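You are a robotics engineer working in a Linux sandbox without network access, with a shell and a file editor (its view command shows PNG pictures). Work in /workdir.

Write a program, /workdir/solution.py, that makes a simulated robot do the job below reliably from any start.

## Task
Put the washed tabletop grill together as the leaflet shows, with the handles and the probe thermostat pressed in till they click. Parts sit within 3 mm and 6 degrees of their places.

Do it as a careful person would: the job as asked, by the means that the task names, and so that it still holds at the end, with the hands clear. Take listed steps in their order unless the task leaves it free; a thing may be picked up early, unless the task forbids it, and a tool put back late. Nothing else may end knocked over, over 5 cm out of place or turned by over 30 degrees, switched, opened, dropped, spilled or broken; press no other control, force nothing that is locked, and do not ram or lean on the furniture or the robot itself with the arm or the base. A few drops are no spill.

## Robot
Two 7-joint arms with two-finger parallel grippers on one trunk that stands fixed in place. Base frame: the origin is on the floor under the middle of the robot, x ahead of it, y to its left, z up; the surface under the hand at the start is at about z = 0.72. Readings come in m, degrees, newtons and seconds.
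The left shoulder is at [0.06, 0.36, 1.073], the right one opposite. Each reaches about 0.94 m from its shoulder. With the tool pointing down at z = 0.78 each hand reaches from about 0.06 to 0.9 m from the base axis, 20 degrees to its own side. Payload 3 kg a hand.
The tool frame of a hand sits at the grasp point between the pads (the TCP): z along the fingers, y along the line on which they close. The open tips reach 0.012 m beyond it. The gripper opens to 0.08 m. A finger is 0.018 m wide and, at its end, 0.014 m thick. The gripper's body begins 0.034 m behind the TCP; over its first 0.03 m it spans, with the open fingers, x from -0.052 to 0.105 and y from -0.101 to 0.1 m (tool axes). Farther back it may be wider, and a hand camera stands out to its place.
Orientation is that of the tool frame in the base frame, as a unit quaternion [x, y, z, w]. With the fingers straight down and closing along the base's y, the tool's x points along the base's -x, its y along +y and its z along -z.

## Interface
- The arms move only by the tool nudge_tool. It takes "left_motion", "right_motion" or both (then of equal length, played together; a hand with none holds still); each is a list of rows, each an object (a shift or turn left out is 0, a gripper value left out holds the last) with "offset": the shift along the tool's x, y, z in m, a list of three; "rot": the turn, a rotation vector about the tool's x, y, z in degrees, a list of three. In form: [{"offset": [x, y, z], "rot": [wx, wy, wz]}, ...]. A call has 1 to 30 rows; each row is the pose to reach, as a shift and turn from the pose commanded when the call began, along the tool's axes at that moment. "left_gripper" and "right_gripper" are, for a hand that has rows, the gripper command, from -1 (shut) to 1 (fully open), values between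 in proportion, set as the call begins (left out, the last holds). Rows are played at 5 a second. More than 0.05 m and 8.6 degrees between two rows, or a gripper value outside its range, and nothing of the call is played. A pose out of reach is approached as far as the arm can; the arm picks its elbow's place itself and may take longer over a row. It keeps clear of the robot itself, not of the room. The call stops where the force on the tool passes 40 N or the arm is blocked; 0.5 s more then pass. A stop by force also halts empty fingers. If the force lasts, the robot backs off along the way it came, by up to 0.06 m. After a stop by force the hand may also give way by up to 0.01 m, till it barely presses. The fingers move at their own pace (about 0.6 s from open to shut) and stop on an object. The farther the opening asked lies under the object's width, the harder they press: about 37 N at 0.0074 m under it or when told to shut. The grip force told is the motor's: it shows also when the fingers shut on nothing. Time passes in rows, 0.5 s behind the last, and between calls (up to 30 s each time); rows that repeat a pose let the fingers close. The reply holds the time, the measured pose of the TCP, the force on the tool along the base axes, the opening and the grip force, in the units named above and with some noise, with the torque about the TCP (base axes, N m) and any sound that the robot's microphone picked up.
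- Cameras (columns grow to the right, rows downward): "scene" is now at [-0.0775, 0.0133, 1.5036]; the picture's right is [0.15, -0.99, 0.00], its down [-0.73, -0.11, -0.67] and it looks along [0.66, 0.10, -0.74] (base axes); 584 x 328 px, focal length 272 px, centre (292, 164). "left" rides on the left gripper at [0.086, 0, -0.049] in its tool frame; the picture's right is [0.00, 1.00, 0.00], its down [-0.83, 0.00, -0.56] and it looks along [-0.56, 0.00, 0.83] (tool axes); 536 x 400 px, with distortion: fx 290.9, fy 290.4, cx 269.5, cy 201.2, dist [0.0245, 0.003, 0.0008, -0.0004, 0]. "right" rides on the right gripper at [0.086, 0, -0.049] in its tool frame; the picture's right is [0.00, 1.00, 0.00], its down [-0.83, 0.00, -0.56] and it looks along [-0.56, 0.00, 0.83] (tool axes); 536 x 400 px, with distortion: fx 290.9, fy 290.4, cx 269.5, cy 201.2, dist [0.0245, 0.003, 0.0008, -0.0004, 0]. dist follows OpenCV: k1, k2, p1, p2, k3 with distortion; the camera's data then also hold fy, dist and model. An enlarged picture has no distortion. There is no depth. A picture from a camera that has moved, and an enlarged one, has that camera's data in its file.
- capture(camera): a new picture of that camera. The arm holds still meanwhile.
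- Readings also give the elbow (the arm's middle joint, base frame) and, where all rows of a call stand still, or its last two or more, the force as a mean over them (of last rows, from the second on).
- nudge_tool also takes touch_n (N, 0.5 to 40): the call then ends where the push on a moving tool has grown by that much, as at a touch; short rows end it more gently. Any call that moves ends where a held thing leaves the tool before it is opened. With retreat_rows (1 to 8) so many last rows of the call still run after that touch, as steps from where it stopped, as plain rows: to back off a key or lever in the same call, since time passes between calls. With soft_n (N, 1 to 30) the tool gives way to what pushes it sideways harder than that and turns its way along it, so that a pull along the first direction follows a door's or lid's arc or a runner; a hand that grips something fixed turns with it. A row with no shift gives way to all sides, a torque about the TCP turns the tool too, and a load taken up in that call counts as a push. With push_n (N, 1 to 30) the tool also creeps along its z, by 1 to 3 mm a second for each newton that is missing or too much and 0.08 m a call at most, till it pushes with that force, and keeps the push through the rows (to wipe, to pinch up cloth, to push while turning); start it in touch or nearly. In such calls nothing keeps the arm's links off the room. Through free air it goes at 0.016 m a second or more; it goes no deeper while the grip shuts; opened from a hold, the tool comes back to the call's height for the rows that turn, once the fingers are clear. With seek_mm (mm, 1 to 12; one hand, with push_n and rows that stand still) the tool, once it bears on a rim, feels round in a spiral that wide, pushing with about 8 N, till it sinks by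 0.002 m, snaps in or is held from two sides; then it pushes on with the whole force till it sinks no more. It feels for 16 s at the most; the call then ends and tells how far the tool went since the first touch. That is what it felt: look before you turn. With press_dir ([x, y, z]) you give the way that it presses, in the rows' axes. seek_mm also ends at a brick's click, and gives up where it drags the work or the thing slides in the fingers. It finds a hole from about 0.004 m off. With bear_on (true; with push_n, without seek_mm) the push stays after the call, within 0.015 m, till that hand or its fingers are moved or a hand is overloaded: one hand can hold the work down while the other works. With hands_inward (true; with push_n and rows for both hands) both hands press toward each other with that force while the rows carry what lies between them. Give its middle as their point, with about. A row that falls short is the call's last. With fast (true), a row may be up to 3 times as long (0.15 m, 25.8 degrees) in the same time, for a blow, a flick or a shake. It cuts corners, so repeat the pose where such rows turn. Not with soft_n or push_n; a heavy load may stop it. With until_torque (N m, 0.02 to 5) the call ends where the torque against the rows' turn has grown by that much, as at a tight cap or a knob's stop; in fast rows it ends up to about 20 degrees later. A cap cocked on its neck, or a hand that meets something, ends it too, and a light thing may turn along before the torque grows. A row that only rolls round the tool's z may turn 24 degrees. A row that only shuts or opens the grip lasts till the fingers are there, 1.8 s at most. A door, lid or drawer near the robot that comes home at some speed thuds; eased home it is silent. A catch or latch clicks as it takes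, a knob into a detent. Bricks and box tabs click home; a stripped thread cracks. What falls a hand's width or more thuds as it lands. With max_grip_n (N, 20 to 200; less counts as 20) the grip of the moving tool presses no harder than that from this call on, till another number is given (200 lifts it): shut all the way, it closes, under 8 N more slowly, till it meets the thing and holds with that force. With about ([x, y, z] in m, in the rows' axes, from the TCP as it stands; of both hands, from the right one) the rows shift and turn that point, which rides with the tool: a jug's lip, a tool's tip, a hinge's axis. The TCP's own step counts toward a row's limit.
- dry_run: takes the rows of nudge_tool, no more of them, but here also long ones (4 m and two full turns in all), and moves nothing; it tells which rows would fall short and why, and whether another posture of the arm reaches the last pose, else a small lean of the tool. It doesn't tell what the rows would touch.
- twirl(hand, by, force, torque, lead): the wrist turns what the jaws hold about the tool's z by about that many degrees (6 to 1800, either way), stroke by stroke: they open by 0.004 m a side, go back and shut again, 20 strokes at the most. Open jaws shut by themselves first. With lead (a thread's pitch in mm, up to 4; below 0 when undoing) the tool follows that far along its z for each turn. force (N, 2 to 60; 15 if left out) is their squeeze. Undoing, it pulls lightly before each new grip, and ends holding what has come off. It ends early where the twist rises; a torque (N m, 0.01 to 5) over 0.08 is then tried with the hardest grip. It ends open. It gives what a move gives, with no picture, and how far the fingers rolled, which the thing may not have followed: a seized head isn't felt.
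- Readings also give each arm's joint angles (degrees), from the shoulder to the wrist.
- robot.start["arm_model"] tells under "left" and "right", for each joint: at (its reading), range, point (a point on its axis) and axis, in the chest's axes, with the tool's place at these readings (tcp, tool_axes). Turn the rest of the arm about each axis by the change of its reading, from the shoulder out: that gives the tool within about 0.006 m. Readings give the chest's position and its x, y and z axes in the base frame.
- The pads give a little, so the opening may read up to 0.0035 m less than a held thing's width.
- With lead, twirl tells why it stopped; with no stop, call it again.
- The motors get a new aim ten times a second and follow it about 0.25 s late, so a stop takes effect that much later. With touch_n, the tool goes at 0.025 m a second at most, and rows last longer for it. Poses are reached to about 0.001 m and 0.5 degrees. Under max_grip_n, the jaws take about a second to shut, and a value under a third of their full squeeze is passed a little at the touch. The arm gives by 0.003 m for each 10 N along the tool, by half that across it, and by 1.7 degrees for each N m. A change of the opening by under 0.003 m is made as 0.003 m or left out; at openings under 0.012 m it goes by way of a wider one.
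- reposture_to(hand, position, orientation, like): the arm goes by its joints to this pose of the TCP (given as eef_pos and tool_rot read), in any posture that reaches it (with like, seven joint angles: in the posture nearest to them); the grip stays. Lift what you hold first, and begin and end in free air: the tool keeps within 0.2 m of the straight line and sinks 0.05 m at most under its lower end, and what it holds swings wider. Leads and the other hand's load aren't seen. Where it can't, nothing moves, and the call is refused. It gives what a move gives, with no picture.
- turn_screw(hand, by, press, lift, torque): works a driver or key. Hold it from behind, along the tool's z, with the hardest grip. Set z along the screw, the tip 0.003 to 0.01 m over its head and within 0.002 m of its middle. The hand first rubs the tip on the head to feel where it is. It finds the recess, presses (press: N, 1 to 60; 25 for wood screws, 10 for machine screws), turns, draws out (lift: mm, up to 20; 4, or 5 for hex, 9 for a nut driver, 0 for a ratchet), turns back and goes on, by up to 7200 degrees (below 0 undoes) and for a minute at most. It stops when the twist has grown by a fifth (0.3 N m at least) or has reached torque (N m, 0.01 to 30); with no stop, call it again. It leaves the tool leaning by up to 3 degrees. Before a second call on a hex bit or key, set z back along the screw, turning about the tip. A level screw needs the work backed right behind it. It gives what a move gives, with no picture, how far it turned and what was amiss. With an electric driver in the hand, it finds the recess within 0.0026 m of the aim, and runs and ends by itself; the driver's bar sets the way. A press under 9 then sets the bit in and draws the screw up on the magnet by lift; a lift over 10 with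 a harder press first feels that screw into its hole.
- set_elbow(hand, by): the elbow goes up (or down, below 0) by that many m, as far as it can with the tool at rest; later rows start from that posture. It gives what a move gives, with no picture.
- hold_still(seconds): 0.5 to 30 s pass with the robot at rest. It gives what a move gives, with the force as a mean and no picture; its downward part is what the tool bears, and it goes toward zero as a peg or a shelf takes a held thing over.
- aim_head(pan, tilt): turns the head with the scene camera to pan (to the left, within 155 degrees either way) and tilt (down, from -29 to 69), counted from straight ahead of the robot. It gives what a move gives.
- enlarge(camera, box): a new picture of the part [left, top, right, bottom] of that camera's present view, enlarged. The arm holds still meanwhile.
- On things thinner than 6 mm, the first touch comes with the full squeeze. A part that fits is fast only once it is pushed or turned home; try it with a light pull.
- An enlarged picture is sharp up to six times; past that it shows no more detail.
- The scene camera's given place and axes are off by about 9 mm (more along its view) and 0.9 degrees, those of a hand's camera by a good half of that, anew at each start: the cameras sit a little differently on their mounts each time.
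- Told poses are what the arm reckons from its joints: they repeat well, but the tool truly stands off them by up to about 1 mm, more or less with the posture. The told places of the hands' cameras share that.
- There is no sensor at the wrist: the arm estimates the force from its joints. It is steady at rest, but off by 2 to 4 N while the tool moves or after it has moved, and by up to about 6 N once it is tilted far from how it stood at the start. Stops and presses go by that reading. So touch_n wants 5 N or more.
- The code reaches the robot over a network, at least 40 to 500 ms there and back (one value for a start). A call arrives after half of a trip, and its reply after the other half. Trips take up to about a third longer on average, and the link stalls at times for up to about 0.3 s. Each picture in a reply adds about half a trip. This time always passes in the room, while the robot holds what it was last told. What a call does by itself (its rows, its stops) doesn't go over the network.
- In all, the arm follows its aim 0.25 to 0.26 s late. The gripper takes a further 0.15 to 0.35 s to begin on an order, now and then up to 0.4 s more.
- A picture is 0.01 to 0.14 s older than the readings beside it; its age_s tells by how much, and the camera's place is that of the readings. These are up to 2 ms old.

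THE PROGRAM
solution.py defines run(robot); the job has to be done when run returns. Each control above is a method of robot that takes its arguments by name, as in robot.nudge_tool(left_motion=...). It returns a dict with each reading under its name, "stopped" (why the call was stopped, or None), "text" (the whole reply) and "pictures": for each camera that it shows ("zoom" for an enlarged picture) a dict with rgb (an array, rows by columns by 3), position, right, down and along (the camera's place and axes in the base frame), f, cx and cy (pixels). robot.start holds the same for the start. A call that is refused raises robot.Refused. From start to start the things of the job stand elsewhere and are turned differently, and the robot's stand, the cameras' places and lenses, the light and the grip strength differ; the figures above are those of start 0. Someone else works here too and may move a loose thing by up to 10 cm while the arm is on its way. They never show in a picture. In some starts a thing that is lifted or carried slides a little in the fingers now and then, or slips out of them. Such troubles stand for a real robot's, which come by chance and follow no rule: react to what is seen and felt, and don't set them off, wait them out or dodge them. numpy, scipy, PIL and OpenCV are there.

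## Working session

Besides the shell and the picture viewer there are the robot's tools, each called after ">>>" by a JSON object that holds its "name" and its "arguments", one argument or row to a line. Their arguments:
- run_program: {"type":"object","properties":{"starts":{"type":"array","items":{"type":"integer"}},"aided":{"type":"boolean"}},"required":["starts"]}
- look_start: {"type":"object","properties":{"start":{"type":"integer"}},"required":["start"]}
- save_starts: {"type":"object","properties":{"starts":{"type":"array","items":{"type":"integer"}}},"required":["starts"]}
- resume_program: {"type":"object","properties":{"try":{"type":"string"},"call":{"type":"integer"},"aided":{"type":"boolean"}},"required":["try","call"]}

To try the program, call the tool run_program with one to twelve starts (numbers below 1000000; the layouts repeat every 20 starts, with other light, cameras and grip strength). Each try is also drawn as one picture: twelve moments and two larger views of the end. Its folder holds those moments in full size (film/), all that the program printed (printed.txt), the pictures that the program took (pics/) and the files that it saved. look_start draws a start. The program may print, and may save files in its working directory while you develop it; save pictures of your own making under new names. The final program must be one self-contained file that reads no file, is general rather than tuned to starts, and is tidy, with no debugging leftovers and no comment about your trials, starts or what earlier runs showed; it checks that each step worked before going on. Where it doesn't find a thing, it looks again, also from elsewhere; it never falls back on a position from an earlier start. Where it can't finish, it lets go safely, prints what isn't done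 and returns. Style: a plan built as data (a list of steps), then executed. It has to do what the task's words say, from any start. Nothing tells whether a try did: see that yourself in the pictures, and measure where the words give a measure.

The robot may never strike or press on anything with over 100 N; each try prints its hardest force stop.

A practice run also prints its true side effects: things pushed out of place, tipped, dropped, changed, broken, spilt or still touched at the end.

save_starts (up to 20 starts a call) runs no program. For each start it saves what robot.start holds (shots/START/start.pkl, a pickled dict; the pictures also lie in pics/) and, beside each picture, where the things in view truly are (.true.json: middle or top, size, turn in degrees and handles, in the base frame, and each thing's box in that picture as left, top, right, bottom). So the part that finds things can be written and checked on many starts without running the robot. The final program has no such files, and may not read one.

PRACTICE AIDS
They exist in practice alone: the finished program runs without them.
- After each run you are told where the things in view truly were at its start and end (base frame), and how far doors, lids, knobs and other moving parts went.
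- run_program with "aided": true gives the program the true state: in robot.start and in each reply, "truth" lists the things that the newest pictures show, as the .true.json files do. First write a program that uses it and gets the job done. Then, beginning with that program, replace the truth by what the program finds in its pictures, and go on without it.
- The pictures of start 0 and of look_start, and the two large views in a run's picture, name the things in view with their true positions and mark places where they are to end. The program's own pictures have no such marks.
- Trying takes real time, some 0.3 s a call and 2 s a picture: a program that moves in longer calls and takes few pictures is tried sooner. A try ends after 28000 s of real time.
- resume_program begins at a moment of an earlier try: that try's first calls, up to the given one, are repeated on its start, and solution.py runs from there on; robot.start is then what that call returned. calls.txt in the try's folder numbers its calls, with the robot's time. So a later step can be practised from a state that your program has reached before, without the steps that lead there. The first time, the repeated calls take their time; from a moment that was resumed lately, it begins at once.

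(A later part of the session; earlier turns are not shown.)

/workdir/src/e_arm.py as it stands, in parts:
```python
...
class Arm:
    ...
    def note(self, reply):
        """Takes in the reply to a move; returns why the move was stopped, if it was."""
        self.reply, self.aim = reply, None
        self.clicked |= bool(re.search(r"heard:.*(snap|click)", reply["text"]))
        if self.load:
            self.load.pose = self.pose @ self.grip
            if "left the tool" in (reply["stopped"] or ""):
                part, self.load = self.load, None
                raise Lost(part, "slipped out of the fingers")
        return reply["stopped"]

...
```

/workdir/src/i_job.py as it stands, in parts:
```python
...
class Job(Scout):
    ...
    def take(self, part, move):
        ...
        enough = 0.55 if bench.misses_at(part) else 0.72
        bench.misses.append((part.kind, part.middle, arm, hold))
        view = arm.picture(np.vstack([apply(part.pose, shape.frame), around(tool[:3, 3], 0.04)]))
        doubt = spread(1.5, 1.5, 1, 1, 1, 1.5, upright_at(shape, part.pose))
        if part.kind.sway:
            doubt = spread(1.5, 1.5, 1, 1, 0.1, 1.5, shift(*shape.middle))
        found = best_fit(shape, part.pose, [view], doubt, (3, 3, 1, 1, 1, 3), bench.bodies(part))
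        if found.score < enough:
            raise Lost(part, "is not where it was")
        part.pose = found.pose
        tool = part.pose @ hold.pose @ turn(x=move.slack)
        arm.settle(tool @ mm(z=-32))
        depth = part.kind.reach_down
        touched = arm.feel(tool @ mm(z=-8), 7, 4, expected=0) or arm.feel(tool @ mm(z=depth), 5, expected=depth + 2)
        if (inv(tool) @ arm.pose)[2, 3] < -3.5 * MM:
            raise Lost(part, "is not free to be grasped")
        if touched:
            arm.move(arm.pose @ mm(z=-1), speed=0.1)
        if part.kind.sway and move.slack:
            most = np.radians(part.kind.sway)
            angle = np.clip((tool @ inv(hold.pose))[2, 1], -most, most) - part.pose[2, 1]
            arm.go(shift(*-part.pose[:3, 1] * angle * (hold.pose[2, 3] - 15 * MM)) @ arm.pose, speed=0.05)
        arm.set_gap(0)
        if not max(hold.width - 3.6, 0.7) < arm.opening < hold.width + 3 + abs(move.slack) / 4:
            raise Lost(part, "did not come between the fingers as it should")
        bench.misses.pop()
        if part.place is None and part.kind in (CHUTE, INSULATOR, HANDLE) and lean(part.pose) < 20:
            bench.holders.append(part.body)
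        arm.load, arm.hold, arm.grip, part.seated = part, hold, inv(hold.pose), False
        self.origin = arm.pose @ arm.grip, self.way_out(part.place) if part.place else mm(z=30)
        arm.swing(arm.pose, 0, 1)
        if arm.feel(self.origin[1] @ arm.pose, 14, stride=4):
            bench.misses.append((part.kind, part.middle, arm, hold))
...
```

```bash
cd /workdir && cat exp/trace.py; cat mk; cat tmp/ph2.py; cat exp/ph.py; cat exp/plan1.py; cat exp/mc.py
```

```text
# ---- development tracing
import pickle, time, sys, traceback, base64
from PIL import Image, ImageDraw
np.set_printoptions(precision=2,suppress=True,linewidth=200)
def log(*a): print(*a,file=open("log.txt","a"))
def rel(A,B): s=as_step(inv(A)@B); return np.r_[s[:3]*1000,np.degrees(s[3:])].round(1)
class Proxy:
    def __init__(s,r): s._r=r; s.n=0; s.start=r.start; s.Refused=r.Refused; s.t=0
    def __getattr__(s,name):
        def call(**k):
            s.n+=1; out=getattr(s._r,name)(**k); s.t=out.get('time',s.t)
            extra=[l for l in out['text'].split('\n') if any(w in l.lower() for w in('sound','heard','click','thud'))]
            if extra: log('   #%d SOUND'%s.n,extra)
            return out
        return call
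G={}
def who(d=2):
    f=sys._getframe(d); names=[]
    while f and len(names)<3: names.append(f.f_code.co_name); f=f.f_back
    return '<'.join(names)
_play=Arm.play
def play(s,poses,gap=None,**o):
    st=_play(s,poses,gap,**o); opt={k:v for k,v in o.items()}
    log('   #%d t%.0f %s %s n%d'%(G['r'].n,G['r'].t,s.name[0],who(),len(poses)),'g%s'%gap if gap is not None else '',opt or '','err',rel(poses[-1],s.pose),'F',s.force,'gap',s.opening.__round__(1),'q',s.angles.round().astype(int) if len(poses)>8 else '',(st or '')[:100].replace('the force on the tool changed by as much as was asked','TOUCH').split('; the comm')[0], s.reply['text'][:400].split('\n')[0] if 'seek_mm' in o else '')
    return st
Arm.play=play
def overlay(view,items,others=()):
    im=cv2.resize(view.rgb,None,fx=1.5,fy=1.5,interpolation=cv2.INTER_CUBIC)
    for shape,pose in items:
        e=Edges(view,shape,pose,3,others)
        if not e.count: continue
        o,c=e.nearest(1.2)
        for p,oo,cc in zip(e.pixels,o,c):
            q=(p+.5)*1.5-.5; cv2.circle(im,(int(q[0]*16),int(q[1]*16)),14,(0,255,0) if cc>.3 and abs(oo)<1.3 else (255,0,255),-1,cv2.LINE_AA,4)
    return im
def pack(v): return dict(rgb=v.rgb,f=v.focal,cx=v.centre[0]+.5,cy=v.centre[1]+.5,position=v.pose[:3,3],right=v.pose[:3,0],down=v.pose[:3,1],along=v.pose[:3,2],tool=getattr(v,'tool',None),blockers=[(b.planes,b.frame,p) for b,p in v.blockers])
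KINDS=[v for v in list(globals().values()) if isinstance(v,Kind)]
def sname(shape): return 'housing' if shape is HOUSING else next((k.name for k in KINDS if k.shape is shape),'?')
_fit=fit
def fit(shape,pose,views,doubt,others=()):
    f=_fit(shape,pose,views,doubt,others); w=sys._getframe(1).f_code.co_name
    if w=='best_fit': w=sys._getframe(2).f_code.co_name
    if w not in('candidates','<listcomp>','<genexpr>','sight_housing','sight_pads'):
        G['k']=G.get('k',0)+1; tag='f%03d_%s_%s'%(G['k'],w,sname(shape).split()[-1])
        each=[_fit(shape,f.pose,[v],spread(*[.001]*6),others) for v in views] if len(views)>1 else []
        log('  FIT',tag,'%.2f/%d'%(f.score,f.count),' '.join('%.2f/%d'%(e.score,e.count) for e in each),'moved',rel(pose,f.pose),'in housing',rel(G['job'].bench.housing,f.pose) if G['job'].bench else '')
        pickle.dump(dict(shape=sname(shape),pose=pose,found=f.pose,views=[pack(v) for v in views],doubt=doubt,others=[(sname(s),p) for s,p in others]),open(tag+'.pkl','wb'))
        if shape is not HOUSING or f.score<.6:
            ims=[overlay(v,[(shape,f.pose)],others) for v in views]; h=max(i.shape[0] for i in ims)
            Image.fromarray(np.hstack([np.pad(i,((0,h-i.shape[0]),(0,0),(0,0))) for i in ims])).save(tag+'.jpg',quality=85)
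    return f
_rec=Scout.recognise
def recognise(s,kind,views,*a,**k):
    t=time.time(); b=s.bench; n=len(b.parts)
    for v in views:
        if not hasattr(v,'saved'): G['v']=v.saved=G.get('v',0)+1; pickle.dump(pack(v),open('v%02d.pkl'%G['v'],'wb'))
    if not b.missing(kind): return
    out=_rec(s,kind,views,*a,**k)
    log('  RECOGNISE',kind.name,'v',[v.saved for v in views],[rel(b.housing,p.pose) for p in b.parts[n:]],'missing',b.missing(kind),'scores',G.pop('cand',''),'%.0fs'%(time.time()-t))
    return out
Scout.recognise=recognise
_cand=Bench.candidates
def candidates(s,*a):
    out=_cand(s,*a); best=[]
    for f in out:
        if all(np.linalg.norm(apply(f.pose,a[0].shape.middle)-apply(g.pose,a[0].shape.middle))>.008 for g in best): best.append(f)
    G['cand']=[round(float(f.score),2) for f in best[:a[0].count+2]]; return out
Bench.candidates=candidates
def state(job):
    b=job.bench; seats=[p[1] for p in PLAN]
    return dict(housing=b.housing,table=b.table,parts=[(p.kind.name,p.pose,p.seated,seats.index(p.place) if p.place in seats else None) for p in b.parts],holders=[(sname(s),p) for s,p in b.holders],
        cams=[(c.place,c.mount,c.focal_scale) for c in(job.arms[1].camera,job.arms[0].camera,job.head)],start=G['start'],k=G.get('k',0))
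def kind_of(n): return next(k for k in KINDS if k.name==n)
def restore(robot,st):
    robot.start=st['start']; G['start']=st['start']; G['k']=st['k']
    for c in st['start']['pictures'].values(): c['rgb']=np.zeros(c['shape'],'u1')
    job=Job(robot); job.bench=Bench(st['table']); job.bench.housing=st['housing']
    job.bench.parts=[Part(kind_of(n),p,None if i is None else PLAN[i][1],s) for n,p,s,i in st['parts']]; job.bench.holders=[(kind_of(n).shape,p) for n,p in st['holders']]
    for c,(pl,m,f) in zip((job.arms[1].camera,job.arms[0].camera,job.head),st['cams']): c.place,c.mount[:],c.focal_scale=pl,m,f
    r=robot.hold_still(seconds=.5)
    for a in job.arms: a.reply=r
    for c in st['start']['pictures'].values(): del c['rgb']
    return job
_take=Job.take
def take(s,part,move):
    log(' TAKE',part.kind.name,move.arm.name,'hold',part.kind.holds.index(move.hold),'slack',move.slack,'at',rel(s.bench.housing,part.pose),'to',rel(np.eye(4),move.place.pose))
    return _take(s,part,move)
Job.take=take
_recover=Job.recover
def recover(s,arm):
    log(' TROUBLE',repr(sys.exc_info()[1]),'call',G['r'].n); Image.fromarray(s.overview().rgb).save('trouble%04d.jpg'%G['r'].n); return _recover(s,arm)
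Job.recover=recover
_choose=Job.choose
def choose(s,kind,seat):
    try: return _choose(s,kind,seat)
    except Trouble as e: log(' TROUBLE(choose)',repr(e),'call',G['r'].n); G['c']=G.get('c',0)+1; pickle.dump(state(s),open('stateC%d.pkl'%G['c'],'wb')); raise
Job.choose=choose
_is_at=Job.is_at
def is_at(s,part,pose):
    ok=_is_at(s,part,pose); log('  ISAT',ok,rel(part.pose,pose)); return ok
Job.is_at=is_at
_insert=Job.insert
def insert(s,arm,place,goal,seek):
    ok=_insert(s,arm,place,goal,seek); log('  INSERT',ok,'off',((arm.pose[:3,3]-goal[:3,3])/MM).round(1),'clicked',arm.clicked); return ok
Job.insert=insert
_do=Job.carry_out
def do(s,kind,seat):
    i=next(i for i,p in enumerate(PLAN) if p[1] is seat)
    log('STEP',i,kind.name,'call',G['r'].n,'t %.0f'%G['r'].t,'real %.0f'%(time.time()-G['t0'])); pickle.dump(state(s),open('state%02d.pkl'%i,'wb'))
    return _do(s,kind,seat)
Job.carry_out=do
_init=Job.__init__
def init(s,robot): _init(s,robot); G['job']=s
Job.__init__=init
_run=run
def run(robot):
    G['t0']=time.time(); robot=G['r']=Proxy(robot)
    try:
        if RESUME:
            st=pickle.loads(base64.b64decode(RESUME)); job=restore(robot,st); robot.n=st['call']+1; main(job,st['step'])
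        else:
            G['start']={k:v for k,v in robot.start.items() if k not in('truth','pictures')}
            G['start']['pictures']={c:{**{k:v for k,v in p.items() if k!='rgb'},'shape':p['rgb'].shape} for c,p in robot.start['pictures'].items()}
            _run(robot)
    except Exception as e:
        log(traceback.format_exc()); print('EXC',repr(e)[:150])
    log('END t %.0f real %.0f calls %d'%(robot.t,time.time()-G['t0'],robot.n))
def main(job,step):
    for kind,seat in PLAN[step:STOP]: job.carry_out(kind,seat)
    job.withdraw()
RESUME=None; STOP=None
LIMIT=4200
_att=Job.attempt
def attempt(s,kind,seat):
    if time.time()-G['t0']>LIMIT: raise G['r'].Refused('DEV time limit')
    return _att(s,kind,seat)
Job.attempt=attempt
def truth_now(job,words=('',)):
    ts=job.robot.capture(camera='scene').get('truth',[]); H=[t for t in ts if 'housing' in t['name']]
    if not H: return ''
    H=H[0]; a=np.radians(H['yaw']+90); c,s_=np.cos(a),np.sin(a); out=[]
    for t in ts:
        if any(w in t['name'] for w in words):
            d=(np.array(t['centre'])-H['centre'])*1000; out.append('%s(%.0f,%.0f,%.0f|%.0f,%s)'%(t['name'].replace(' ','_'),c*d[0]+s_*d[1],-s_*d[0]+c*d[1],d[2]+31,t['yaw']-H['yaw']-90,t['tilt']))
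    return ' '.join(out)
_wd=Job.withdraw
def withdraw(s):
    _wd(s); log('TRUTH',truth_now(s))
Job.withdraw=withdraw
#!/bin/bash
# ./mk [extra.py...]  -> traced build;  R=runs/dir:step ./mk -> resume build
cd /workdir; cat src/[a-y]_*.py exp/trace.py "$@" > solution.py
if [ -n "$R" ]; then python3 - <<'P' >> solution.py
import os,pickle,base64,re,sys
d,step=os.environ['R'].split(':'); st=pickle.load(open('%s/state%02d.pkl'%(d,int(step)),'rb')); st['step']=int(step)
st['call']=int(re.search(r'^STEP %s .* call (\d+)'%step,open(d+'/log.txt').read(),re.M).group(1)); print('call',st['call'],file=sys.stderr)
print('RESUME=%r'%base64.b64encode(pickle.dumps(st)).decode())
P
fi
from exp.ph import *
from scipy.linalg import eigh
import collections
def lam(shape,pose,views,others,eps=3):
    out=[]
    for v in views:
        e=Edges(v,shape,pose,2.5,others)
        if not e.count: out.append(0); continue
        o,c=e.nearest(1.); h=c*np.exp(-(o/1.3)**4); n=e.normals
        out.append(eigh(n.T@(n*h[:,None]),n.T@n+eps*np.eye(2),eigvals_only=True)[0])
    return out
R=collections.defaultdict(list)
for d,step,n,s,shape,pose,views,others in finds('runs/01[789]_*'):
    if d.startswith('019') and step is None: continue
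    l=lam(shape,pose,views,others)
    key=n if step is None else 'late '+n
    if step is not None and 'guard' in n: key+=' slot' if abs(abs(s[1])-129)<3 and abs(s[2]-44)<3 else ' rack' if s[0]>128 and abs(s[2]-5)<4 else ' other'
    R[key].append((round(np.mean(l),2),round(max(l),2),d[2]+d[-2:]))
for k in sorted(R):
    a=sorted(R[k]); f=lambda x:'%.2f/%.2f@%s'%x
    print(k,len(a),'med %.2f'%a[len(a)//2][0],'low',*map(f,a[:4]),'high',*map(f,a[-5:] if 'late' in k else []))
from exp.refit import *
import re
def finds(pat,word=''):
  for d in sorted(glob.glob(pat)):
    step=None
    for l in open(d+'/log.txt'):
        if l.startswith('STEP'): step=int(l.split()[1])
        m=re.match(r'\s+RECOGNISE (.*) v \[(\d+), (\d+)\] \[(array.*)\] missing.*scores (.*?\])',l)
        if not m or word not in m.group(1): continue
        sts=sorted(glob.glob(d+'/state[0-9]*.pkl')); st=pickle.load(open(d+'/state%02d.pkl'%step if step is not None else sts[0],'rb'))
        views=[unpack(pickle.load(open(d+'/v%02d.pkl'%int(m.group(k)),'rb'))) for k in(2,3)]
        for a in re.findall(r'array\((\[.*?\])\)',m.group(4)):
            s=np.array(eval(a)); pose=st['housing']@as_pose(np.r_[s[:3]*MM,np.radians(s[3:])]); shape=shp(m.group(1))
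            others=[(HOUSING,st['housing'])]+[(shp(n),p) for n,p,seated,_ in st['parts'] if step is not None and (n!=m.group(1) or seated and np.linalg.norm(p[:3,3]-pose[:3,3])>.01)]
            yield d[5:],step,m.group(1),s,shape,pose,views,others
def features(shape,pose,views,others):
    out=[]
    for v in views:
        e=Edges(v,shape,pose,2.5,others); eye=apply(inv(pose),v.pose[:3,3]); p,t,b,mk=shape.outline(eye,pose[2,:3]); full=((np.linalg.norm(np.cross(unit(p-eye),t),axis=1)>.25)&~shape.hides(eye,p,-.12*MM)).sum()
        if not e.count: out.append((0,0,0,0)); continue
        o,c=e.nearest(1.); h=c*np.exp(-(o/1.3)**4); ax=np.abs(t[e.index]); main=np.argmax(np.abs(t).sum(0)); cross=ax[:,main]<.95
        out.append((e.count/full,h.mean(),cross.sum(),h[cross].sum()/max(cross.sum(),1)))
    return out
if __name__=='__main__':
    for d,step,n,s,shape,pose,views,others in finds(sys.argv[1],sys.argv[2]):
        if eval(sys.argv[3]): print(d[-2:],step,n[:4],s[:3].round().astype(int),' | '.join('%.2f %.2f %3d %.2f'%f for f in features(shape,pose,views,others)))
from dev import *
from exp.truth import truth
import time
class Rb: pass
import os; LEAN=float(os.environ.get("LEAN",4))
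def bench_of(n):
    rb=Rb(); rb.start=pickle.load(open(f'shots/{n}/start.pkl','rb')); job=Job(rb); T=truth(n)
    h=[t for t in T if t['name']=='grill housing'][0]['centre']; B=job.bench=Bench(shift(h[0],h[1],.72))
    for k in {p[0].name:p[0] for p in PLAN}.values():
        for t in T:
            if t['name']!=k.name: continue
            r=k.rests[1] if k is INSULATOR and t['centre'][2]<.73 else np.eye(4)
            p=shift(*t['centre'])@turn(z=t["yaw"]+(0 if "guard" in k.name else 90))@r@shift(*-k.shape.middle)
            if k.sway: p=p@mm(z=-30)@mm(z=30)@turn(x=LEAN)
            if k is PLATE: p[2,3]=.726
            if k is HANDLE: p[2,3]=.727
            if r[2,2]<.5: p[2,3]=.729
            B.parts.append(Part(k,p))
        if k is THERMOSTAT and B.missing(k): B.parts.append(Part(k,B.housing@mm(-95,-235,6)))
    job.find=lambda k:None
    return job
def step(job,kind,seat):
    B=job.bench; s=[]
    for _ in range(5):
        try: part,m=job.choose(kind,seat)
        except Trouble: s.append('FAIL'); part=sorted(B.loose(kind),key=lambda p:p.pose[0,3])[0]; break
        tool=part.pose@m.pick_twin@m.hold.pose@turn(x=m.slack); t2=mm(z=m.place.drop)@B.housing@m.place.pose@m.place_twin@m.hold.pose
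        c=max(m.arm.strain(tool),m.arm.strain(t2))
        s.append('%s%d%s%s'%(m.arm.name[0],kind.holds.index(m.hold),'s%d'%m.slack if m.slack else '','(%.0f)'%c if c>3 else ''))
        part.pose=B.housing@m.place.pose@m.place_twin
        if m.place is seat: break
    part.pose=B.housing@seat.pose; part.seated=True
    return '+'.join(s)
def one(n):
    job=bench_of(n); s='%2d'%n; t0=time.time()
    for kind,seat in PLAN: s+=' %s:%s'%(kind.name.split()[-1][:3],step(job,kind,seat) if job.bench.loose(kind) else 'none')
    return s+' %.0fs'%(time.time()-t0)
if __name__=='__main__':
    from multiprocessing import Pool
    for r in Pool(2).imap(one,eval(sys.argv[1])): print(r)
def why(n,k):
    job=bench_of(n); B=job.bench
    for kind,seat in PLAN[:k]: step(job,kind,seat)
    kind,seat=PLAN[k]; explain(job,sorted(B.loose(kind),key=lambda p:p.pose[0,3])[0],seat)
def explain(job,part,seat):
    B=job.bench; kind=part.kind
    print('==',kind.name,(part.pose[:3,3]-B.housing[:3,3])*1000,heading(part.pose))
    for nm,pose,slacks in(('pick',part.pose,kind.slack),('place',mm(z=seat.drop)@B.housing@seat.pose,[0])):
        for arm in job.arms:
            s=''
            for i,h in enumerate(kind.holds):
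                o=[(arm.strain(pose@t@h.pose@turn(x=sl))+abs(sl)/4,pose@t@h.pose@turn(x=sl)) for t in kind.twins for sl in slacks if (pose@t@h.pose)[2,2]<-.55]
                if not o: continue
                c,tool=min(o,key=lambda x:x[0])
                names=[('hous',(HOUSING,B.housing)),('surr',(SURROUNDINGS,B.table))]+[(p.kind.name[-5:],p.body) for p in B.parts if p is not part]
                r=min((room_between([(sh,tool)],[b])*1000,hn+'/'+nm2) for nm2,b in names for hn,sh in(('f',finger_shape(h.opening)),('p',PALM)))
                s+=' %d:%.0f,%.0f%s'%(i,c,r[0],r[1] if r[0]<2 else '')
                if np.isinf(c) and len(kind.holds)<4: s+=str(arm.solve(tool))
            print('  ',nm,arm.name[0],s)
def from_state(f):
    st=pickle.load(open(f,'rb')); n=int(f.split('start')[1].split('/')[0]); rb=Rb(); rb.start=pickle.load(open(f'shots/{n%20}/start.pkl','rb')); job=Job(rb)
    K={k.name:k for k,_ in PLAN}; B=job.bench=Bench(st['table']); B.housing=st['housing']
    B.parts=[Part(K[n],p,None if i is None else PLAN[i][1],s) for n,p,s,i in st['parts']]; B.holders=[(K[n].shape,p) for n,p in st['holders']]
    job.find=lambda k:None
    return job
# Monte Carlo: a loose part moved by up to 10 cm; can the planner bring it to its seat?
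from exp.plan1 import *
def seat_before(job,i):
    B=job.bench
    for kind,seat in PLAN[:i]:
        p=B.loose(kind)[0]
        if kind in(CHUTE,INSULATOR,HANDLE) and lean(p.pose)<20: B.holders.append(p.body)
        p.pose,p.place,p.seated=B.housing@seat.pose,seat,True
def moved(n,i,seed):
    rng=np.random.default_rng(seed); job=bench_of(n); seat_before(job,i); B=job.bench; kind,seat=PLAN[i]; p=B.loose(kind)[0]; p0=p.pose
    for _ in range(200):
        a=rng.uniform(0,6.28); r=rng.uniform(.03,.1); here=shift(*p.middle) if _==0 else here
        p.pose=shift(r*np.cos(a),r*np.sin(a))@here@turn(z=rng.uniform(-30,30))@inv(here)@p0
        m=apply(inv(B.table),p.middle)
        if room_between([p.body],B.bodies(p)+B.holders+[(SURROUNDINGS,B.table)])>8*MM and -.19<m[0]<.22 and abs(m[1])<.57: return job,p
    return None,None
if __name__=='__main__':
  for i in eval(sys.argv[1]):
    bad=[];tot=0;t=time.time()
    for n in eval(sys.argv[2]):
        for seed in range(int(sys.argv[3])):
            job,p=moved(n,i,seed+100*n)
            if job is None: continue
            at=apply(inv(job.bench.table),p.middle)*1000; tot+=1
            for q in job.bench.loose(PLAN[i][0]):
                if q is not p: q.seated=True
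            s=step(job,*PLAN[i])
            if 'FAIL' in s:
                job,p=moved(n,i,seed+100*n); job.bench.misses.append((p.kind,p.middle,None,None))
                for q in job.bench.loose(PLAN[i][0]):
                    if q is not p: q.seated=True
                try: job.choose(*PLAN[i])
                except Trouble: bad.append('%d/%d(%.0f,%.0f)'%(n,seed,*at[:2]))
    print(PLAN[i][0].name,len(bad),'of',tot,'%.0fs'%(time.time()-t),' '.join(bad),flush=True)
```

```bash
cd /workdir && cat src/c_parts.py; ls runs | awk -F_ '{print $1}' | sort | uniq -c | tail -8; ls shots; cat py; cat exp/truth.py
```

```text
def housing_shape():
    s = Shape(3)
    s.rectangle((-78, 78), (-118, 118), 62)
    s.rectangle((-78, 78), (-118, 118), 38.2)
    s.rectangle((84.85, 93.15), (-121.5, 121.5), 62, inside=-1)
    s.rectangle((-97, -81), (-16, 16), 62, inside=-1)
    s.loop([(-100, -39, 9.4), (-100, 39, 9.4), (-100, 39, 34.1), (-100, -39, 34.1)])
    s.box((-104, -100), (-108, -68), (10, 38))
    s.circle((-104, -88, 24), 8, axis=X)
    s.block((-80, 80), (-120, 120), (4, 38))
    for side in (1, -1):
        s.line((-93, 140 * side, 62), (93, 140 * side, 62))
        s.line((100 * side, -133, 62), (100 * side, 133, 62))
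        s.block((-96, 96), sorted((118 * side, 140 * side)), (4, 62))
        s.block(sorted((78 * side, 100 * side)), (-136, 136), (4, 62))
        s.rectangle((-66.5, 76.5), (124.85 * side, 133.15 * side), 62, inside=-1)
        s.block((-48, 48), sorted((140 * side, 164 * side)), (38, 50))
        s.line((-48, 164 * side, 50), (48, 164 * side, 50))
        s.rod((12 * side, -74, 38), (12 * side, -74, 50), 6)
        s.circle((12 * side, -74, 53), 3.2)
        for end in (1, -1):
            s.line((48 * end, 140 * side, 50), (48 * end, 164 * side, 50))
            s.circle((34 * end, 153 * side, 50), 8.5, inside=-1)
            s.rod((55 * end, 95 * side, 38), (55 * end, 95 * side, 52), 8)
            s.circle((55 * end, 95 * side, 55), 4.8)
    return s


def chute_shape():
    s = Shape(1.5)
    s.block((-9, 9), (-20, 20), (24, 26))
    s.block((-5.1, 5.1), (-13, 13), (0, 24))
    s.rectangle((-9, 9), (-20, 20), 26, inside=1)
    s.rectangle((-5.3, 5.3), (-16.3, 16.3), 26, inside=-1)
    s.rectangle((-9, 9), (-20, 20), 24)
    s.rectangle((-5.1, 5.1), (-13, 13), 0)
    for i, j in itertools.product((1, -1), repeat=2):
        s.line((5.1 * i, 13 * j, 0), (7 * i, 15 * j, 24))
    return s


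def reflector_shape():
    s = Shape(3)
    s.block((-70, 70), (-110, 110), (0, 1.5))
    s.box((-1.5, 1.5), (-19.8, 19.8), (1.5, 18.8))
    s.rectangle((-70, 70), (-110, 110), 11)
    s.rectangle((-68, 68), (-108, 108), 11)
    s.rectangle((-70, 70), (-110, 110), 0)
    for side in (1, -1):
        s.block(sorted((70 * side, 68 * side)), (-110, 110), (0, 11))
        s.block((-70, 70), sorted((110 * side, 108 * side)), (0, 11))
        s.circle((12 * side, -74, 1.5), 8.6, mark=1)
        for end in (1, -1):
            s.circle((55 * side, 95 * end, 1.5), 10.2)
    return s


def insulator_shape():
    s = Shape(1.5)
    s.rod((0, 0, 0), (0, 0, 26), 18)
    for z in (0, 26):
        s.circle((0, 0, z), 18, inside=z > 0)
        s.circle((0, 0, z), 9, inside=-1)
    return s


def element_shape():
    s = Shape(2)
    s.box((-22, 22), (-12, 12), (0, 22))
    s.box((-12, 12), (150, 156), (0, 8.7))
    s.rod((-22, 153, 12.4), (22, 153, 12.4), 6.6, glare=-1)
    for side in (1, -1):
        s.circle((12 * side, 0, 22), 7.4, inside=-1)
        s.rod((12 * side, 12, 12.4), (12 * side, 20, 12.4), 6.6, glare=-1)
        s.rod((17 * side, 27, 12.4), (26 * side, 32.8, 12.4), 6.6, glare=-1)
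        s.rod((34 * side, 45, 12.4), (34 * side, 141, 12.4), 6.6, glare=-1)
    return s


def plate_shape():
    s = Shape(3)
    s.block((-79.5, 81), (-120, 120), (10, 14))
    s.box((77, 81), (-120, 120), (10, 26))
    s.rectangle((-74, 74), (-113, 113), 0)
    s.loop([(-72, 0, 14), (-50.7, 12.3, 14), (-50.7, -12.3, 14)], inside=1, mark=1)
    for side in (1, -1):
        s.box((-81, -77), sorted((12 * side, 120 * side)), (10, 26))
        s.box((-77, 77), sorted((116 * side, 120 * side)), (10, 26))
        s.block(sorted((74 * side, 71.5 * side)), (-113, 113), (0, 10))
        s.block((-74, 74), sorted((113 * side, 110.5 * side)), (0, 10))
    return s


def handle_shape():
    s = Shape(2)
    s.box((-42.8, 42.8), (-7.9, 7.9), (34, 46), rounding=3, glare=-1)
    for side in (1, -1):
        s.rod((34 * side, 0, 11.6), (34 * side, 0, 34), 13.4, glare=-1)
        s.circle((34 * side, 0, 11.6), 13.4, inside=-1)
        s.block((34 * side - 2, 34 * side + 2), (-2, 2), (0, 12))
    return s


def side_guard_shape():
    s = Shape(2)
    s.prism([(-70, -1, 0), (70, -1, 0), (70, -1, 62), (-15, -1, 62), (-70, -1, 30)], (0, 2, 0))
    s.box((1, 13), (-1, 1), (62, 70), mark=1)
    s.box((63, 70), (-1, 1), (62, 70), mark=1)
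    for y in (1, -1):
        for a, b in (((70, 20), (70, 62)), ((63, 62), (13, 62)), ((1, 62), (-15, 62)), ((-15, 62), (-70, 30)),
                     ((-70, 30), (-70, 20))):
            s.line((a[0], y, a[1]), (b[0], y, b[1]))
    return s


def back_guard_shape():
    s = Shape(2.5)
    s.block((-120, 120), (-1, 1), (0, 70))
    for y in (1, -1):
        s.line((-120, y, 70), (120, y, 70))
        for x in (120, -120):
            s.line((x, y, 20), (x, y, 70), mark=1)
    return s


def warmer_shape():
    s = Shape(3)
    s.block((-23, 23), (-139, 139), (10, 11.7))
    for side in (1, -1):
        s.box(sorted((23 * side, 21.1 * side)), (-139, 139), (10, 20))
        s.block((-23, 23), sorted((138.8 * side, 137 * side)), (0, 11.7))
        s.loop([(x, 138.8 * side, z) for x, z in ((-23, 0), (-23, 11.7), (23, 11.7), (23, 0))], mark=1)
    return s


def thermostat_shape():
    s = Shape(2)
    s.box((-59.7, 0), (-19.8, 19.8), (0, 28), rounding=4.6, glare=-1)
    s.rod((0, 0, 14), (33, 0, 14), 5)
    s.rod((-35.8, 0, 28), (-35.8, 0, 35.6), 30.3, glare=1)
    s.circle((-35.8, 0, 36.1), 29.8, inside=1, mark=1)
    s.rectangle((-35.8, -23.4), (-1.7, 1.7), 36.3, inside=-1, mark=1)
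    return s


def cup_shape():
    s = Shape(2)
    s.block((-27, 48.4), (-35.3, 35.3), (0.8, 2.7))
    s.box((-31.4, -27.6), (-43.7, 43.7), (0, 26), rounding=0.8, glare=-1)
    s.box((-51.8, -29), (-10.8, 10.8), (15.5, 22.1), rounding=3, glare=-1, mark=1)
    s.line((49.8, -30, 19.5), (49.8, 30, 19.5), radius=0.5, faces=(X, Z), glare=-1)
    s.line((48.3, -30, 4), (48.3, 30, 4), radius=2, faces=(X, -Z), glare=-1)
    for side in (1, -1):
        s.block((-27, 48.4), sorted((35.3 * side, 35.8 * side)), (2, 19.4))
        s.block(sorted((11.9 + 36.8 * side, 11.9 + 37.3 * side)), (-34, 34), (2, 19.4))
        s.line((-20, 35 * side, 19.7), (44, 35 * side, 19.7), bright=side * Y)
        s.line((11.9 + 36.5 * side, -30, 19.7), (11.9 + 36.5 * side, 30, 19.7), bright=side * X)
        s.line((-20, 36.5 * side, 19.5), (44, 36.5 * side, 19.5), radius=0.5, faces=(side * Y, Z), glare=-1)
        s.line((-20, 35 * side, 4), (44, 35 * side, 4), radius=2, faces=(side * Y, -Z), glare=-1)
        s.line((44, 31 * side, 3), (44, 31 * side, 19), radius=6, faces=(side * Y, X), glare=-1)
    return s


@functools.cache
def finger_shape(gap):
    """Both fingers in the tool's frame, at an opening in whole millimetres."""
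    s = Shape(3)
    for side in (1, -1):
        near = gap / 2
        s.block((-9, 9), sorted((near * side, (near + 14) * side)), (-7, 12))
        s.prism([(-10.5, (near + y) * side, z) for y, z in ((1, -7), (15, -7), (28, -34), (6, -34))], (21, 0, 0))
    return s


def palm_shape():
    """The gripper's body, the box on its one side, the camera on its stalk, and the wrist."""
    s = Shape()
    s.prism([(-20, -101, -33.5), (20, -101, -33.5), (33, -101, -110), (-33, -101, -110)], (0, 202, 0))
    s.block((-53, -20), (-18, 18), (-88, -44.5))
    s.block((68, 105), (-16, 16), (-88, -48.5))
    s.prism([(25, -7, -90), (70, -7, -62), (70, -7, -85), (25, -7, -112)], (0, 14, 0))
    s.block((-68, 68), (-68, 68), (-260, -107))
    return s


def surroundings_shape():
    """In the housing's frame: the leaflet's stand, the cloths, the wall at the left and the corner at the right."""
    s = Shape()
    s.prism([(237, -310, 0), (400, -310, 270), (400, -310, 0)], (0, 450, 0))
    s.prism([(226, 140, 0), (285, 140, 100), (400, 140, 100), (400, 140, 0)], (0, 443, 0))
    s.block((-500, 400), (583, 800), (0, 600))
    s.block((108, 400), (-900, -638), (0, 600))
    return s


def top_shape():
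    """A level top that is wider than any reach."""
    s = Shape()
    s.block((-300, 300), (-700, 700), (-20, 0))
    return s


def pad_shape():
    """The outline of the black pads of the open hand, as its own camera sees them."""
    s = Shape(1, painted=True)
    for side in (1, -1):
        near, far = (OPEN / 2 + 2.5) * side, (OPEN / 2 + 8.28) * side
        s.line((9.46, near, 8.52), (9.46, far - 0.7 * side, 8.52), bright=Z)
        s.line((9.46, far, 7.5), (9.46, far, -5.27), bright=side * Y)
        s.line((8.5, far, -5.27), (-9.46, far, -5.27), bright=side * Y)
        s.line((-9.46, near, -5.27), (-9.46, far - side, -5.27), bright=-X)
    return s


HOUSING, PADS, PALM = housing_shape(), pad_shape(), palm_shape()
SURROUNDINGS, TOP = surroundings_shape(), top_shape()


     12 012
      2 013
      3 014
      3 015
      4 016
      8 017
     12 018
     12 019
0
1
10
11
12
13
14
15
16
17
18
19
2
3
4
5
6
7
8
9
#!/bin/bash
cd /workdir; PYTHONPATH=/workdir:$PYTHONPATH exec python3 "$@"
import json,glob,numpy as np
def truth(n):
    out=[]
    for c in('scene','left','right'):
        for t in json.load(open(f'/workdir/shots/{n}/pics/000_{c}.true.json'))['things']:
            if not any(o['name']==t['name'] and np.allclose(o['centre'],t['centre'],atol=2e-3) for o in out): out.append(t)
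    return out
```

```bash
cd /workdir && (time timeout 550 ./py exp/plan1.py "range(20)") 2>&1 | tail -30
```

```text
 0 chu:l0 ref:l3 ins:l0 ins:l0 ins:l0 ins:r0 ele:r0 pla:l4 han:l0 han:r0 gua:l0s2 gua:l0 gua:l0 war:l14 the:r1 cup:r1 28s
 1 chu:r0 ref:l3 ins:l0 ins:r0 ins:l0 ins:r0 ele:r0 pla:l4 han:l0 han:r0 gua:l0s2 gua:l0 gua:l0 war:r2 the:r1 cup:r0 35s
 2 chu:l0 ref:l3 ins:l0 ins:l0 ins:l0 ins:l8+r5+l0 ele:r9(3)+l0(3) pla:l4 han:l0 han:r0 gua:l0s2 gua:l0 gua:l0s-4 war:l8 the:r1 cup:r1 35s
 3 chu:r0 ref:l3 ins:l0 ins:r0 ins:r0 ins:r0 ele:r0 pla:l4s5 han:l0 han:r0 gua:l0 gua:l0 gua:l0s-2 war:r0 the:l1 cup:r0 31s
 4 chu:r0 ref:l3 ins:l0 ins:r0 ins:r0 ins:l8+l5+r0 ele:r0 pla:l4 han:l0 han:r0 gua:l0s2 gua:l0 gua:l0 war:r0 the:l0 cup:r0 42s
 5 chu:r0 ref:l3 ins:l0 ins:l0 ins:l0 ins:r0 ele:r0 pla:l4s5(4) han:r0 han:r0 gua:l0s2 gua:r5 gua:r0 war:r0 the:l0 cup:r1 34s
 6 chu:r0 ref:l3 ins:l0 ins:r0 ins:l0 ins:r11+r5+r0 ele:r0 pla:l4s5 han:l0 han:r0 gua:l0s2 gua:l0 gua:l0 war:r2 the:r0 cup:r0 38s
 7 chu:r0 ref:l3 ins:l0 ins:r0 ins:l0 ins:r0 ele:r0 pla:l4s5 han:l0 han:r0 gua:l0s2 gua:l0 gua:l0 war:r0 the:r1 cup:l3 31s
 8 chu:r0 ref:l3 ins:l0 ins:l0 ins:l0 ins:l8+r5+r0 ele:l1s6 pla:l4 han:l0 han:r0 gua:l0s2 gua:l0 gua:l0 war:l0 the:r0 cup:r1 35s
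 9 chu:r0 ref:l3 ins:l0 ins:r0 ins:l0 ins:r0 ele:r0 pla:l4 han:l0 han:r0 gua:l0s2 gua:l0 gua:l0 war:r2 the:r0 cup:r3 29s
10 chu:r0 ref:l3 ins:l0 ins:l0 ins:l1 ins:r0 ele:r0 pla:l4 han:l2 han:r0 gua:l0s-6 gua:l0s-2 gua:l2s-6 war:r12 the:r1 cup:r0 25s
11 chu:r0 ref:l3 ins:l2 ins:r0 ins:r1 ins:r0 ele:r0 pla:l4 han:r0+l0 han:r0 gua:l22s-6 gua:l0s-6 gua:l3s10(3) war:r2 the:l1 cup:l1 29s
12 chu:r0 ref:l3 ins:l0 ins:r0 ins:r0 ins:l10+r5+r0 ele:r0 pla:l4 han:l2 han:r0 gua:l0s2 gua:l0 gua:l0 war:r0 the:l1 cup:l1 39s
13 chu:r0 ref:l3 ins:l0 ins:r0 ins:l1 ins:r0 ele:r0 pla:l0s-5 han:l0 han:r0 gua:l0s2 gua:l0 gua:l0 war:r0 the:r0 cup:r3 29s
14 chu:r0 ref:l3 ins:l0 ins:r0 ins:r1 ins:r0 ele:r0 pla:l4 han:l2 han:r0 gua:l10s-4 gua:l0s-4 gua:l2s-8 war:r2 the:l1 cup:l1 23s
15 chu:l0 ref:l3s-6 ins:l0 ins:l0 ins:l0 ins:l0 ele:r1s-11+l3 pla:l4 han:l0 han:r0 gua:l0 gua:l0 gua:l0s-2 war:r0+l2 the:r1 cup:r1 32s
16 chu:r0 ref:l3 ins:l0 ins:l0 ins:l1 ins:r0 ele:r0 pla:l4 han:l2 han:r0 gua:l0s-4 gua:l0s-2 gua:l2s-4 war:r4 the:r1 cup:r0 25s
17 chu:r0 ref:l3 ins:l0 ins:r0 ins:l1 ins:r0 ele:r0 pla:l4s5 han:l0 han:r0 gua:l0s2 gua:l0 gua:l0 war:l0 the:r0 cup:r0 30s
18 chu:r0 ref:l3 ins:l0 ins:r0 ins:r0 ins:none ele:r0 pla:l4s5 han:r0 han:r0 gua:l0s2 gua:r5 gua:l0 war:r0 the:l0 cup:l1 26s
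19 chu:r0 ref:l3 ins:l2 ins:r0 ins:r0 ins:r0 ele:r0 pla:l6 han:r0+l0 han:r0 gua:l12 gua:l10s-4 gua:l3s8 war:r0 the:l1 cup:r0 27s

real	5m21.460s
user	10m20.409s
sys	0m0.197s
```

```bash
cd /workdir && for d in runs/012_* runs/017_* runs/018_*; do echo -n "${d#runs/}: "; grep -h "TROUBLE" $d/log.txt | sed -e 's/.*(.the //; s/.) call/@/' | cut -c1-60 | sed -e 's/slipped out of the fingers/SLIP/; s/is not where it was/moved/; s/did not come between the fingers as it should/missed/; s/splash //' | head -6 | tr '\n' ';'; echo; done | cut -c1-260
```

```text
012_start11: heating element SLIP@ 206;cooking plate SLIP@ 244;cooking plate SLIP@ 261;
012_start13: grease chute moved@ 47;cooking plate SLIP@ 224;cooking plate SLIP@ 240;cooking plate SLIP@ 256;cooking plate SLIP@ 273;cooking plate SLIP@ 289;
012_start15: heat reflector SLIP@ 83;
012_start16: cooking plate SLIP@ 215;cooking plate SLIP@ 232;cooking plate is not free to be grasped@ 243;cooking plate SLIP@ 261;cooking plate SLIP@ 277;cooking plate SLIP@ 294;
012_start17: cooking plate SLIP@ 210;cooking plate SLIP@ 230;cooking plate SLIP@ 250;carrying handle is not free to be grasped@ 308;sloped guard is not free to be grasped@ 364;sloped guard cannot be made out in the fingers@ 430;
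012_start19: 
012_start2: insulator SLIP@ 268;insulator missed@ 322;insulator moved@ 411;insulator moved@ 458;insulator moved@ 569;
012_start4: 
012_start5: 
012_start7: cooking plate SLIP@ 224;cooking plate cannot be made out in the fingers@ 243;probe thermostat moved@ 421;
012_start8: 
012_start9: cooking plate cannot be made out in the fingers@ 212;long guard is not free to be grasped@ 345;
017_start40: sloped guard does not go into its place@ 321;sloped guard does not go into its place@ 375;sloped guard moved@ 389;sloped guard is not free to be grasped@ 403;sloped guard does not go into its place@ 495;sloped guard does not go into its place@ 554
017_start42: 
017_start44: sloped guard does not go into its place@ 382;bun warmer cannot be brought to its place by either hand@ 47;bun warmer cannot be brought to its place by either hand@ 47;bun warmer cannot be brought to its place by either hand@ 48;bun warmer cannot b
017_start46: carrying handle SLIP@ 317; TROUBLE(choose) Trouble('no carrying handle is to be found@; TROUBLE(choose) Trouble('no carrying handle is to be found@;
017_start50: sloped guard does not go into its place@ 325;sloped guard moved@ 346;sloped guard is not free to be grasped@ 382;sloped guard is not free to be grasped@ 419;sloped guard is not free to be grasped@ 440;sloped guard is not free to be grasped@ 475;
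017_start52: insulator moved@ 155;
017_start53: long guard moved@ 374;probe thermostat has not stayed in its place@ 466; TROUBLE(choose) Trouble('no probe thermostat is to be found; TROUBLE(choose) Trouble('no probe thermostat is to be found;
017_start58: 
018_start60: 
018_start61: sloped guard does not go into its place@ 390;sloped guard does not go into its place@ 521;sloped guard moved@ 575;sloped guard moved@ 622;sloped guard moved@ 633;sloped guard cannot be brought to its place by either;
018_start62: probe thermostat moved@ 489;
018_start63: sloped guard SLIP@ 318;
018_start64: bun warmer is not free to be grasped@ 406;probe thermostat moved@ 450;
018_start65: 
018_start67: grease chute moved@ 41;probe thermostat SLIP@ 470;probe thermostat moved@ 483;probe thermostat cannot be brought to its place by either ha;probe thermostat cannot be brought to its place by either ha;probe thermostat cannot be brought to its place
018_start70: cooking plate SLIP@ 220;sloped guard SLIP@ 346;sloped guard did not come between the fingers as it s;sloped guard moved@ 396;sloped guard cannot be brought to its place by either;sloped guard did not come between the fingers as it s;
018_start71: sloped guard does not go into its place@ 411;sloped guard did not come between the fingers as it s;sloped guard did not come between the fingers as it s;sloped guard cannot be brought to its place by either;sloped guard moved@ 551;sloped guard mov
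018_start73: 
018_start74: 
018_start79: carrying handle SLIP@ 270;carrying handle SLIP@ 287;carrying handle is not free to be grasped@ 354;grease cup moved@ 632; TROUBLE(choose) Trouble('no grease cup is to be found@ 723; TROUBLE(choose) Trouble('no grease cup is to be found@ 798;
```

```bash
cd /workdir && for d in 012_start11 012_start15 012_start2 017_start46 018_start63 018_start67 018_start70 018_start79; do echo "== $d"; grep -n -B2 "TROUBLE.*slipped" runs/$d/log.txt | grep -v "^--" | cut -c1-170 | head -6; done; grep -h "left the tool" runs/018_start67/calls.txt | head -2 | cut -c1-600; sed -n 469,471p runs/018_start67/calls.txt | cut -c1-300
```

```text
== 012_start11
249-   #204 t395 r go<feel<take n10  {'touch_n': 5} err [ 0.2  0.1  0.3 -0.4  0.  -0.1] F [ 0.4 -1.1  0.6] gap 53.9 q [  6  67   1  61  -1  54 -83]  
250-   #205 t397 r set_gap<take<take n4 g0  err [ 0.   0.  -0.1  0.   0.   0. ] F [ 0.5 -1.1  0.8] gap 44.0 q   
251: TROUBLE Lost('the heating element slipped out of the fingers') call 206
298-   #242 t461 l go<move<take n3   err [ 0.2 -0.3 -0.1  0.1  0.1  0.1] F [-1.3 -0.1 -0.6] gap 13.8 q   
299-   #243 t463 l set_gap<take<take n4 g0  err [-0.1  0.  -0.  -0.7  0.1 -0. ] F [-2.2 -0.3 -0.8] gap 6.2 q   
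300: TROUBLE Lost('the cooking plate slipped out of the fingers') call 244
== 012_start15
87-   #81 t214 l go<feel<take n9  {'touch_n': 5} err [-0.1 -0.4 -0.5 -0.  -0.1 -0.1] F [ 1.4  3.6 -0.4] gap 19.8 q [ -22   66    2   65    1   44 -116]  
88-   #82 t216 l set_gap<take<take n4 g0  err [-0.2  0.2 -2.6  0.5 -0.  -0. ] F [0.4 3.4 1.9] gap 4.3 q   
89: TROUBLE Lost('the heat reflector slipped out of the fingers') call 83
== 012_start2
289-   #266 t688 l go<feel<take n9  {'touch_n': 5} err [ 0.   0.   0.4 -0.1  0.3 -0.1] F [-1.5 -0.8 -0.4] gap 30.4 q [ 10  34  12 116 -52  62 -30]  
290-   #267 t690 l set_gap<take<take n4 g0  err [-0.1 -0.1 -0.2  0.1 -0.3 -0. ] F [-1.  -0.3  0. ] gap 16.6 q   
291: TROUBLE Lost('the insulator slipped out of the fingers') call 268
== 017_start46
413-   #315 t612 r go<feel<take n10  {'touch_n': 14} err [-0.6 -0.2  1.   0.   0.   0. ] F [-0.5 -1.   1.2] gap 15.5 q [ 13  32   8 118  -8  30 -63]  
414-   #316 t613 r go<move<travel n3   err [ 0.1  0.9 -0.5 -0.   0.   0. ] F [0.6 0.  0.2] gap 15.5 q   
415: TROUBLE Lost('the carrying handle slipped out of the fingers') call 317
== 018_start63
410-   #316 t752 l go<feel<take n9  {'touch_n': 5} err [-0.5 -0.  -0.  -0.2 -0.3  0. ] F [0.4 0.9 1.2] gap 10.5 q [ 23  57   1  74  -3  46 -69]  
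411-   #317 t754 l set_gap<take<take n4 g0  err [-0.1  0.  -0.2  0.1  0.6  0. ] F [ 0.4 -0.2  0.7] gap 1.5 q   
412: TROUBLE Lost('the sloped splash guard slipped out of the fingers') call 318
== 018_start67
602-   #468 t896 r go<feel<take n10  {'touch_n': 5} err [-0.4  0.3  0.1  0.1  0.2  0.1] F [-0.6  0.6 -0.3] gap 51.9 q [  20   30   13  138  -30   13 -120]  
603-   #469 t898 r set_gap<take<take n4 g0  err [-0.   0.1  0.1  0.   0.   0. ] F [-0.3  0.8 -0.4] gap 39.7 q   
604: TROUBLE Lost('the probe thermostat slipped out of the fingers') call 470
== 018_start70
274-   #218 t485 l go<move<take n3   err [-0.2  0.6  0.1 -0.1 -0.6  0.2] F [ 0.4 -2.8 -0.4] gap 13.1 q   
275-   #219 t487 l set_gap<take<take n4 g0  err [ 0.1 -0.1  0.  -0.1  0.1 -0.3] F [ 0.2 -2.9 -0.1] gap 3.8 q   
276: TROUBLE Lost('the cooking plate slipped out of the fingers') call 220
435-   #344 t721 l set_gap<take<take n4 g0  err [ 0.   0.   0.  -0.   0.  -0.2] F [ 2.1 -1.   1.2] gap 1.3 q   
436-   #345 t724 l go<feel<take n10  {'touch_n': 14} err [ 0.1 -0.1 -0.2  0.  -0.   0.2] F [ 1.4 -0.6 -2.5] gap 1.3 q [ 18  62   3  61  -6  51 -67]  
437: TROUBLE Lost('the sloped splash guard slipped out of the fingers') call 346
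== 018_start79
337-   #268 t573 r go<feel<take n9  {'touch_n': 5} err [-0.4  0.4  0.1 -0.2 -0.1 -0.2] F [ 0.6 -1.4 -0.9] gap 26.4 q [ 13  48   3  93  -4  39 -77]  
338-   #269 t575 r set_gap<take<take n4 g0  err [-0.  -0.   0.1 -0.  -0.   0.2] F [ 0.4 -1.3 -0.8] gap 15.2 q   
339: TROUBLE Lost('the carrying handle slipped out of the fingers') call 270
353-   #285 t611 r set_gap<take<take n4 g0  err [ 0.  -0.2 -0.3 -0.4  0.1 -0. ] F [ 0.4 -1.2  0.7] gap 15.2 q   
354-   #286 t613 r go<feel<take n10  {'touch_n': 14} err [-0.1 -0.5  0.1 -0.1 -0.1 -0. ] F [-1.4 -1.3 -0.4] gap 15.2 q [ -6  44  14  97 -15  41 -79]  
355: TROUBLE Lost('the carrying handle slipped out of the fingers') call 287
469 897.9 s nudge_tool
470 900.8 s nudge_tool
471 901.0 s enlarge
```

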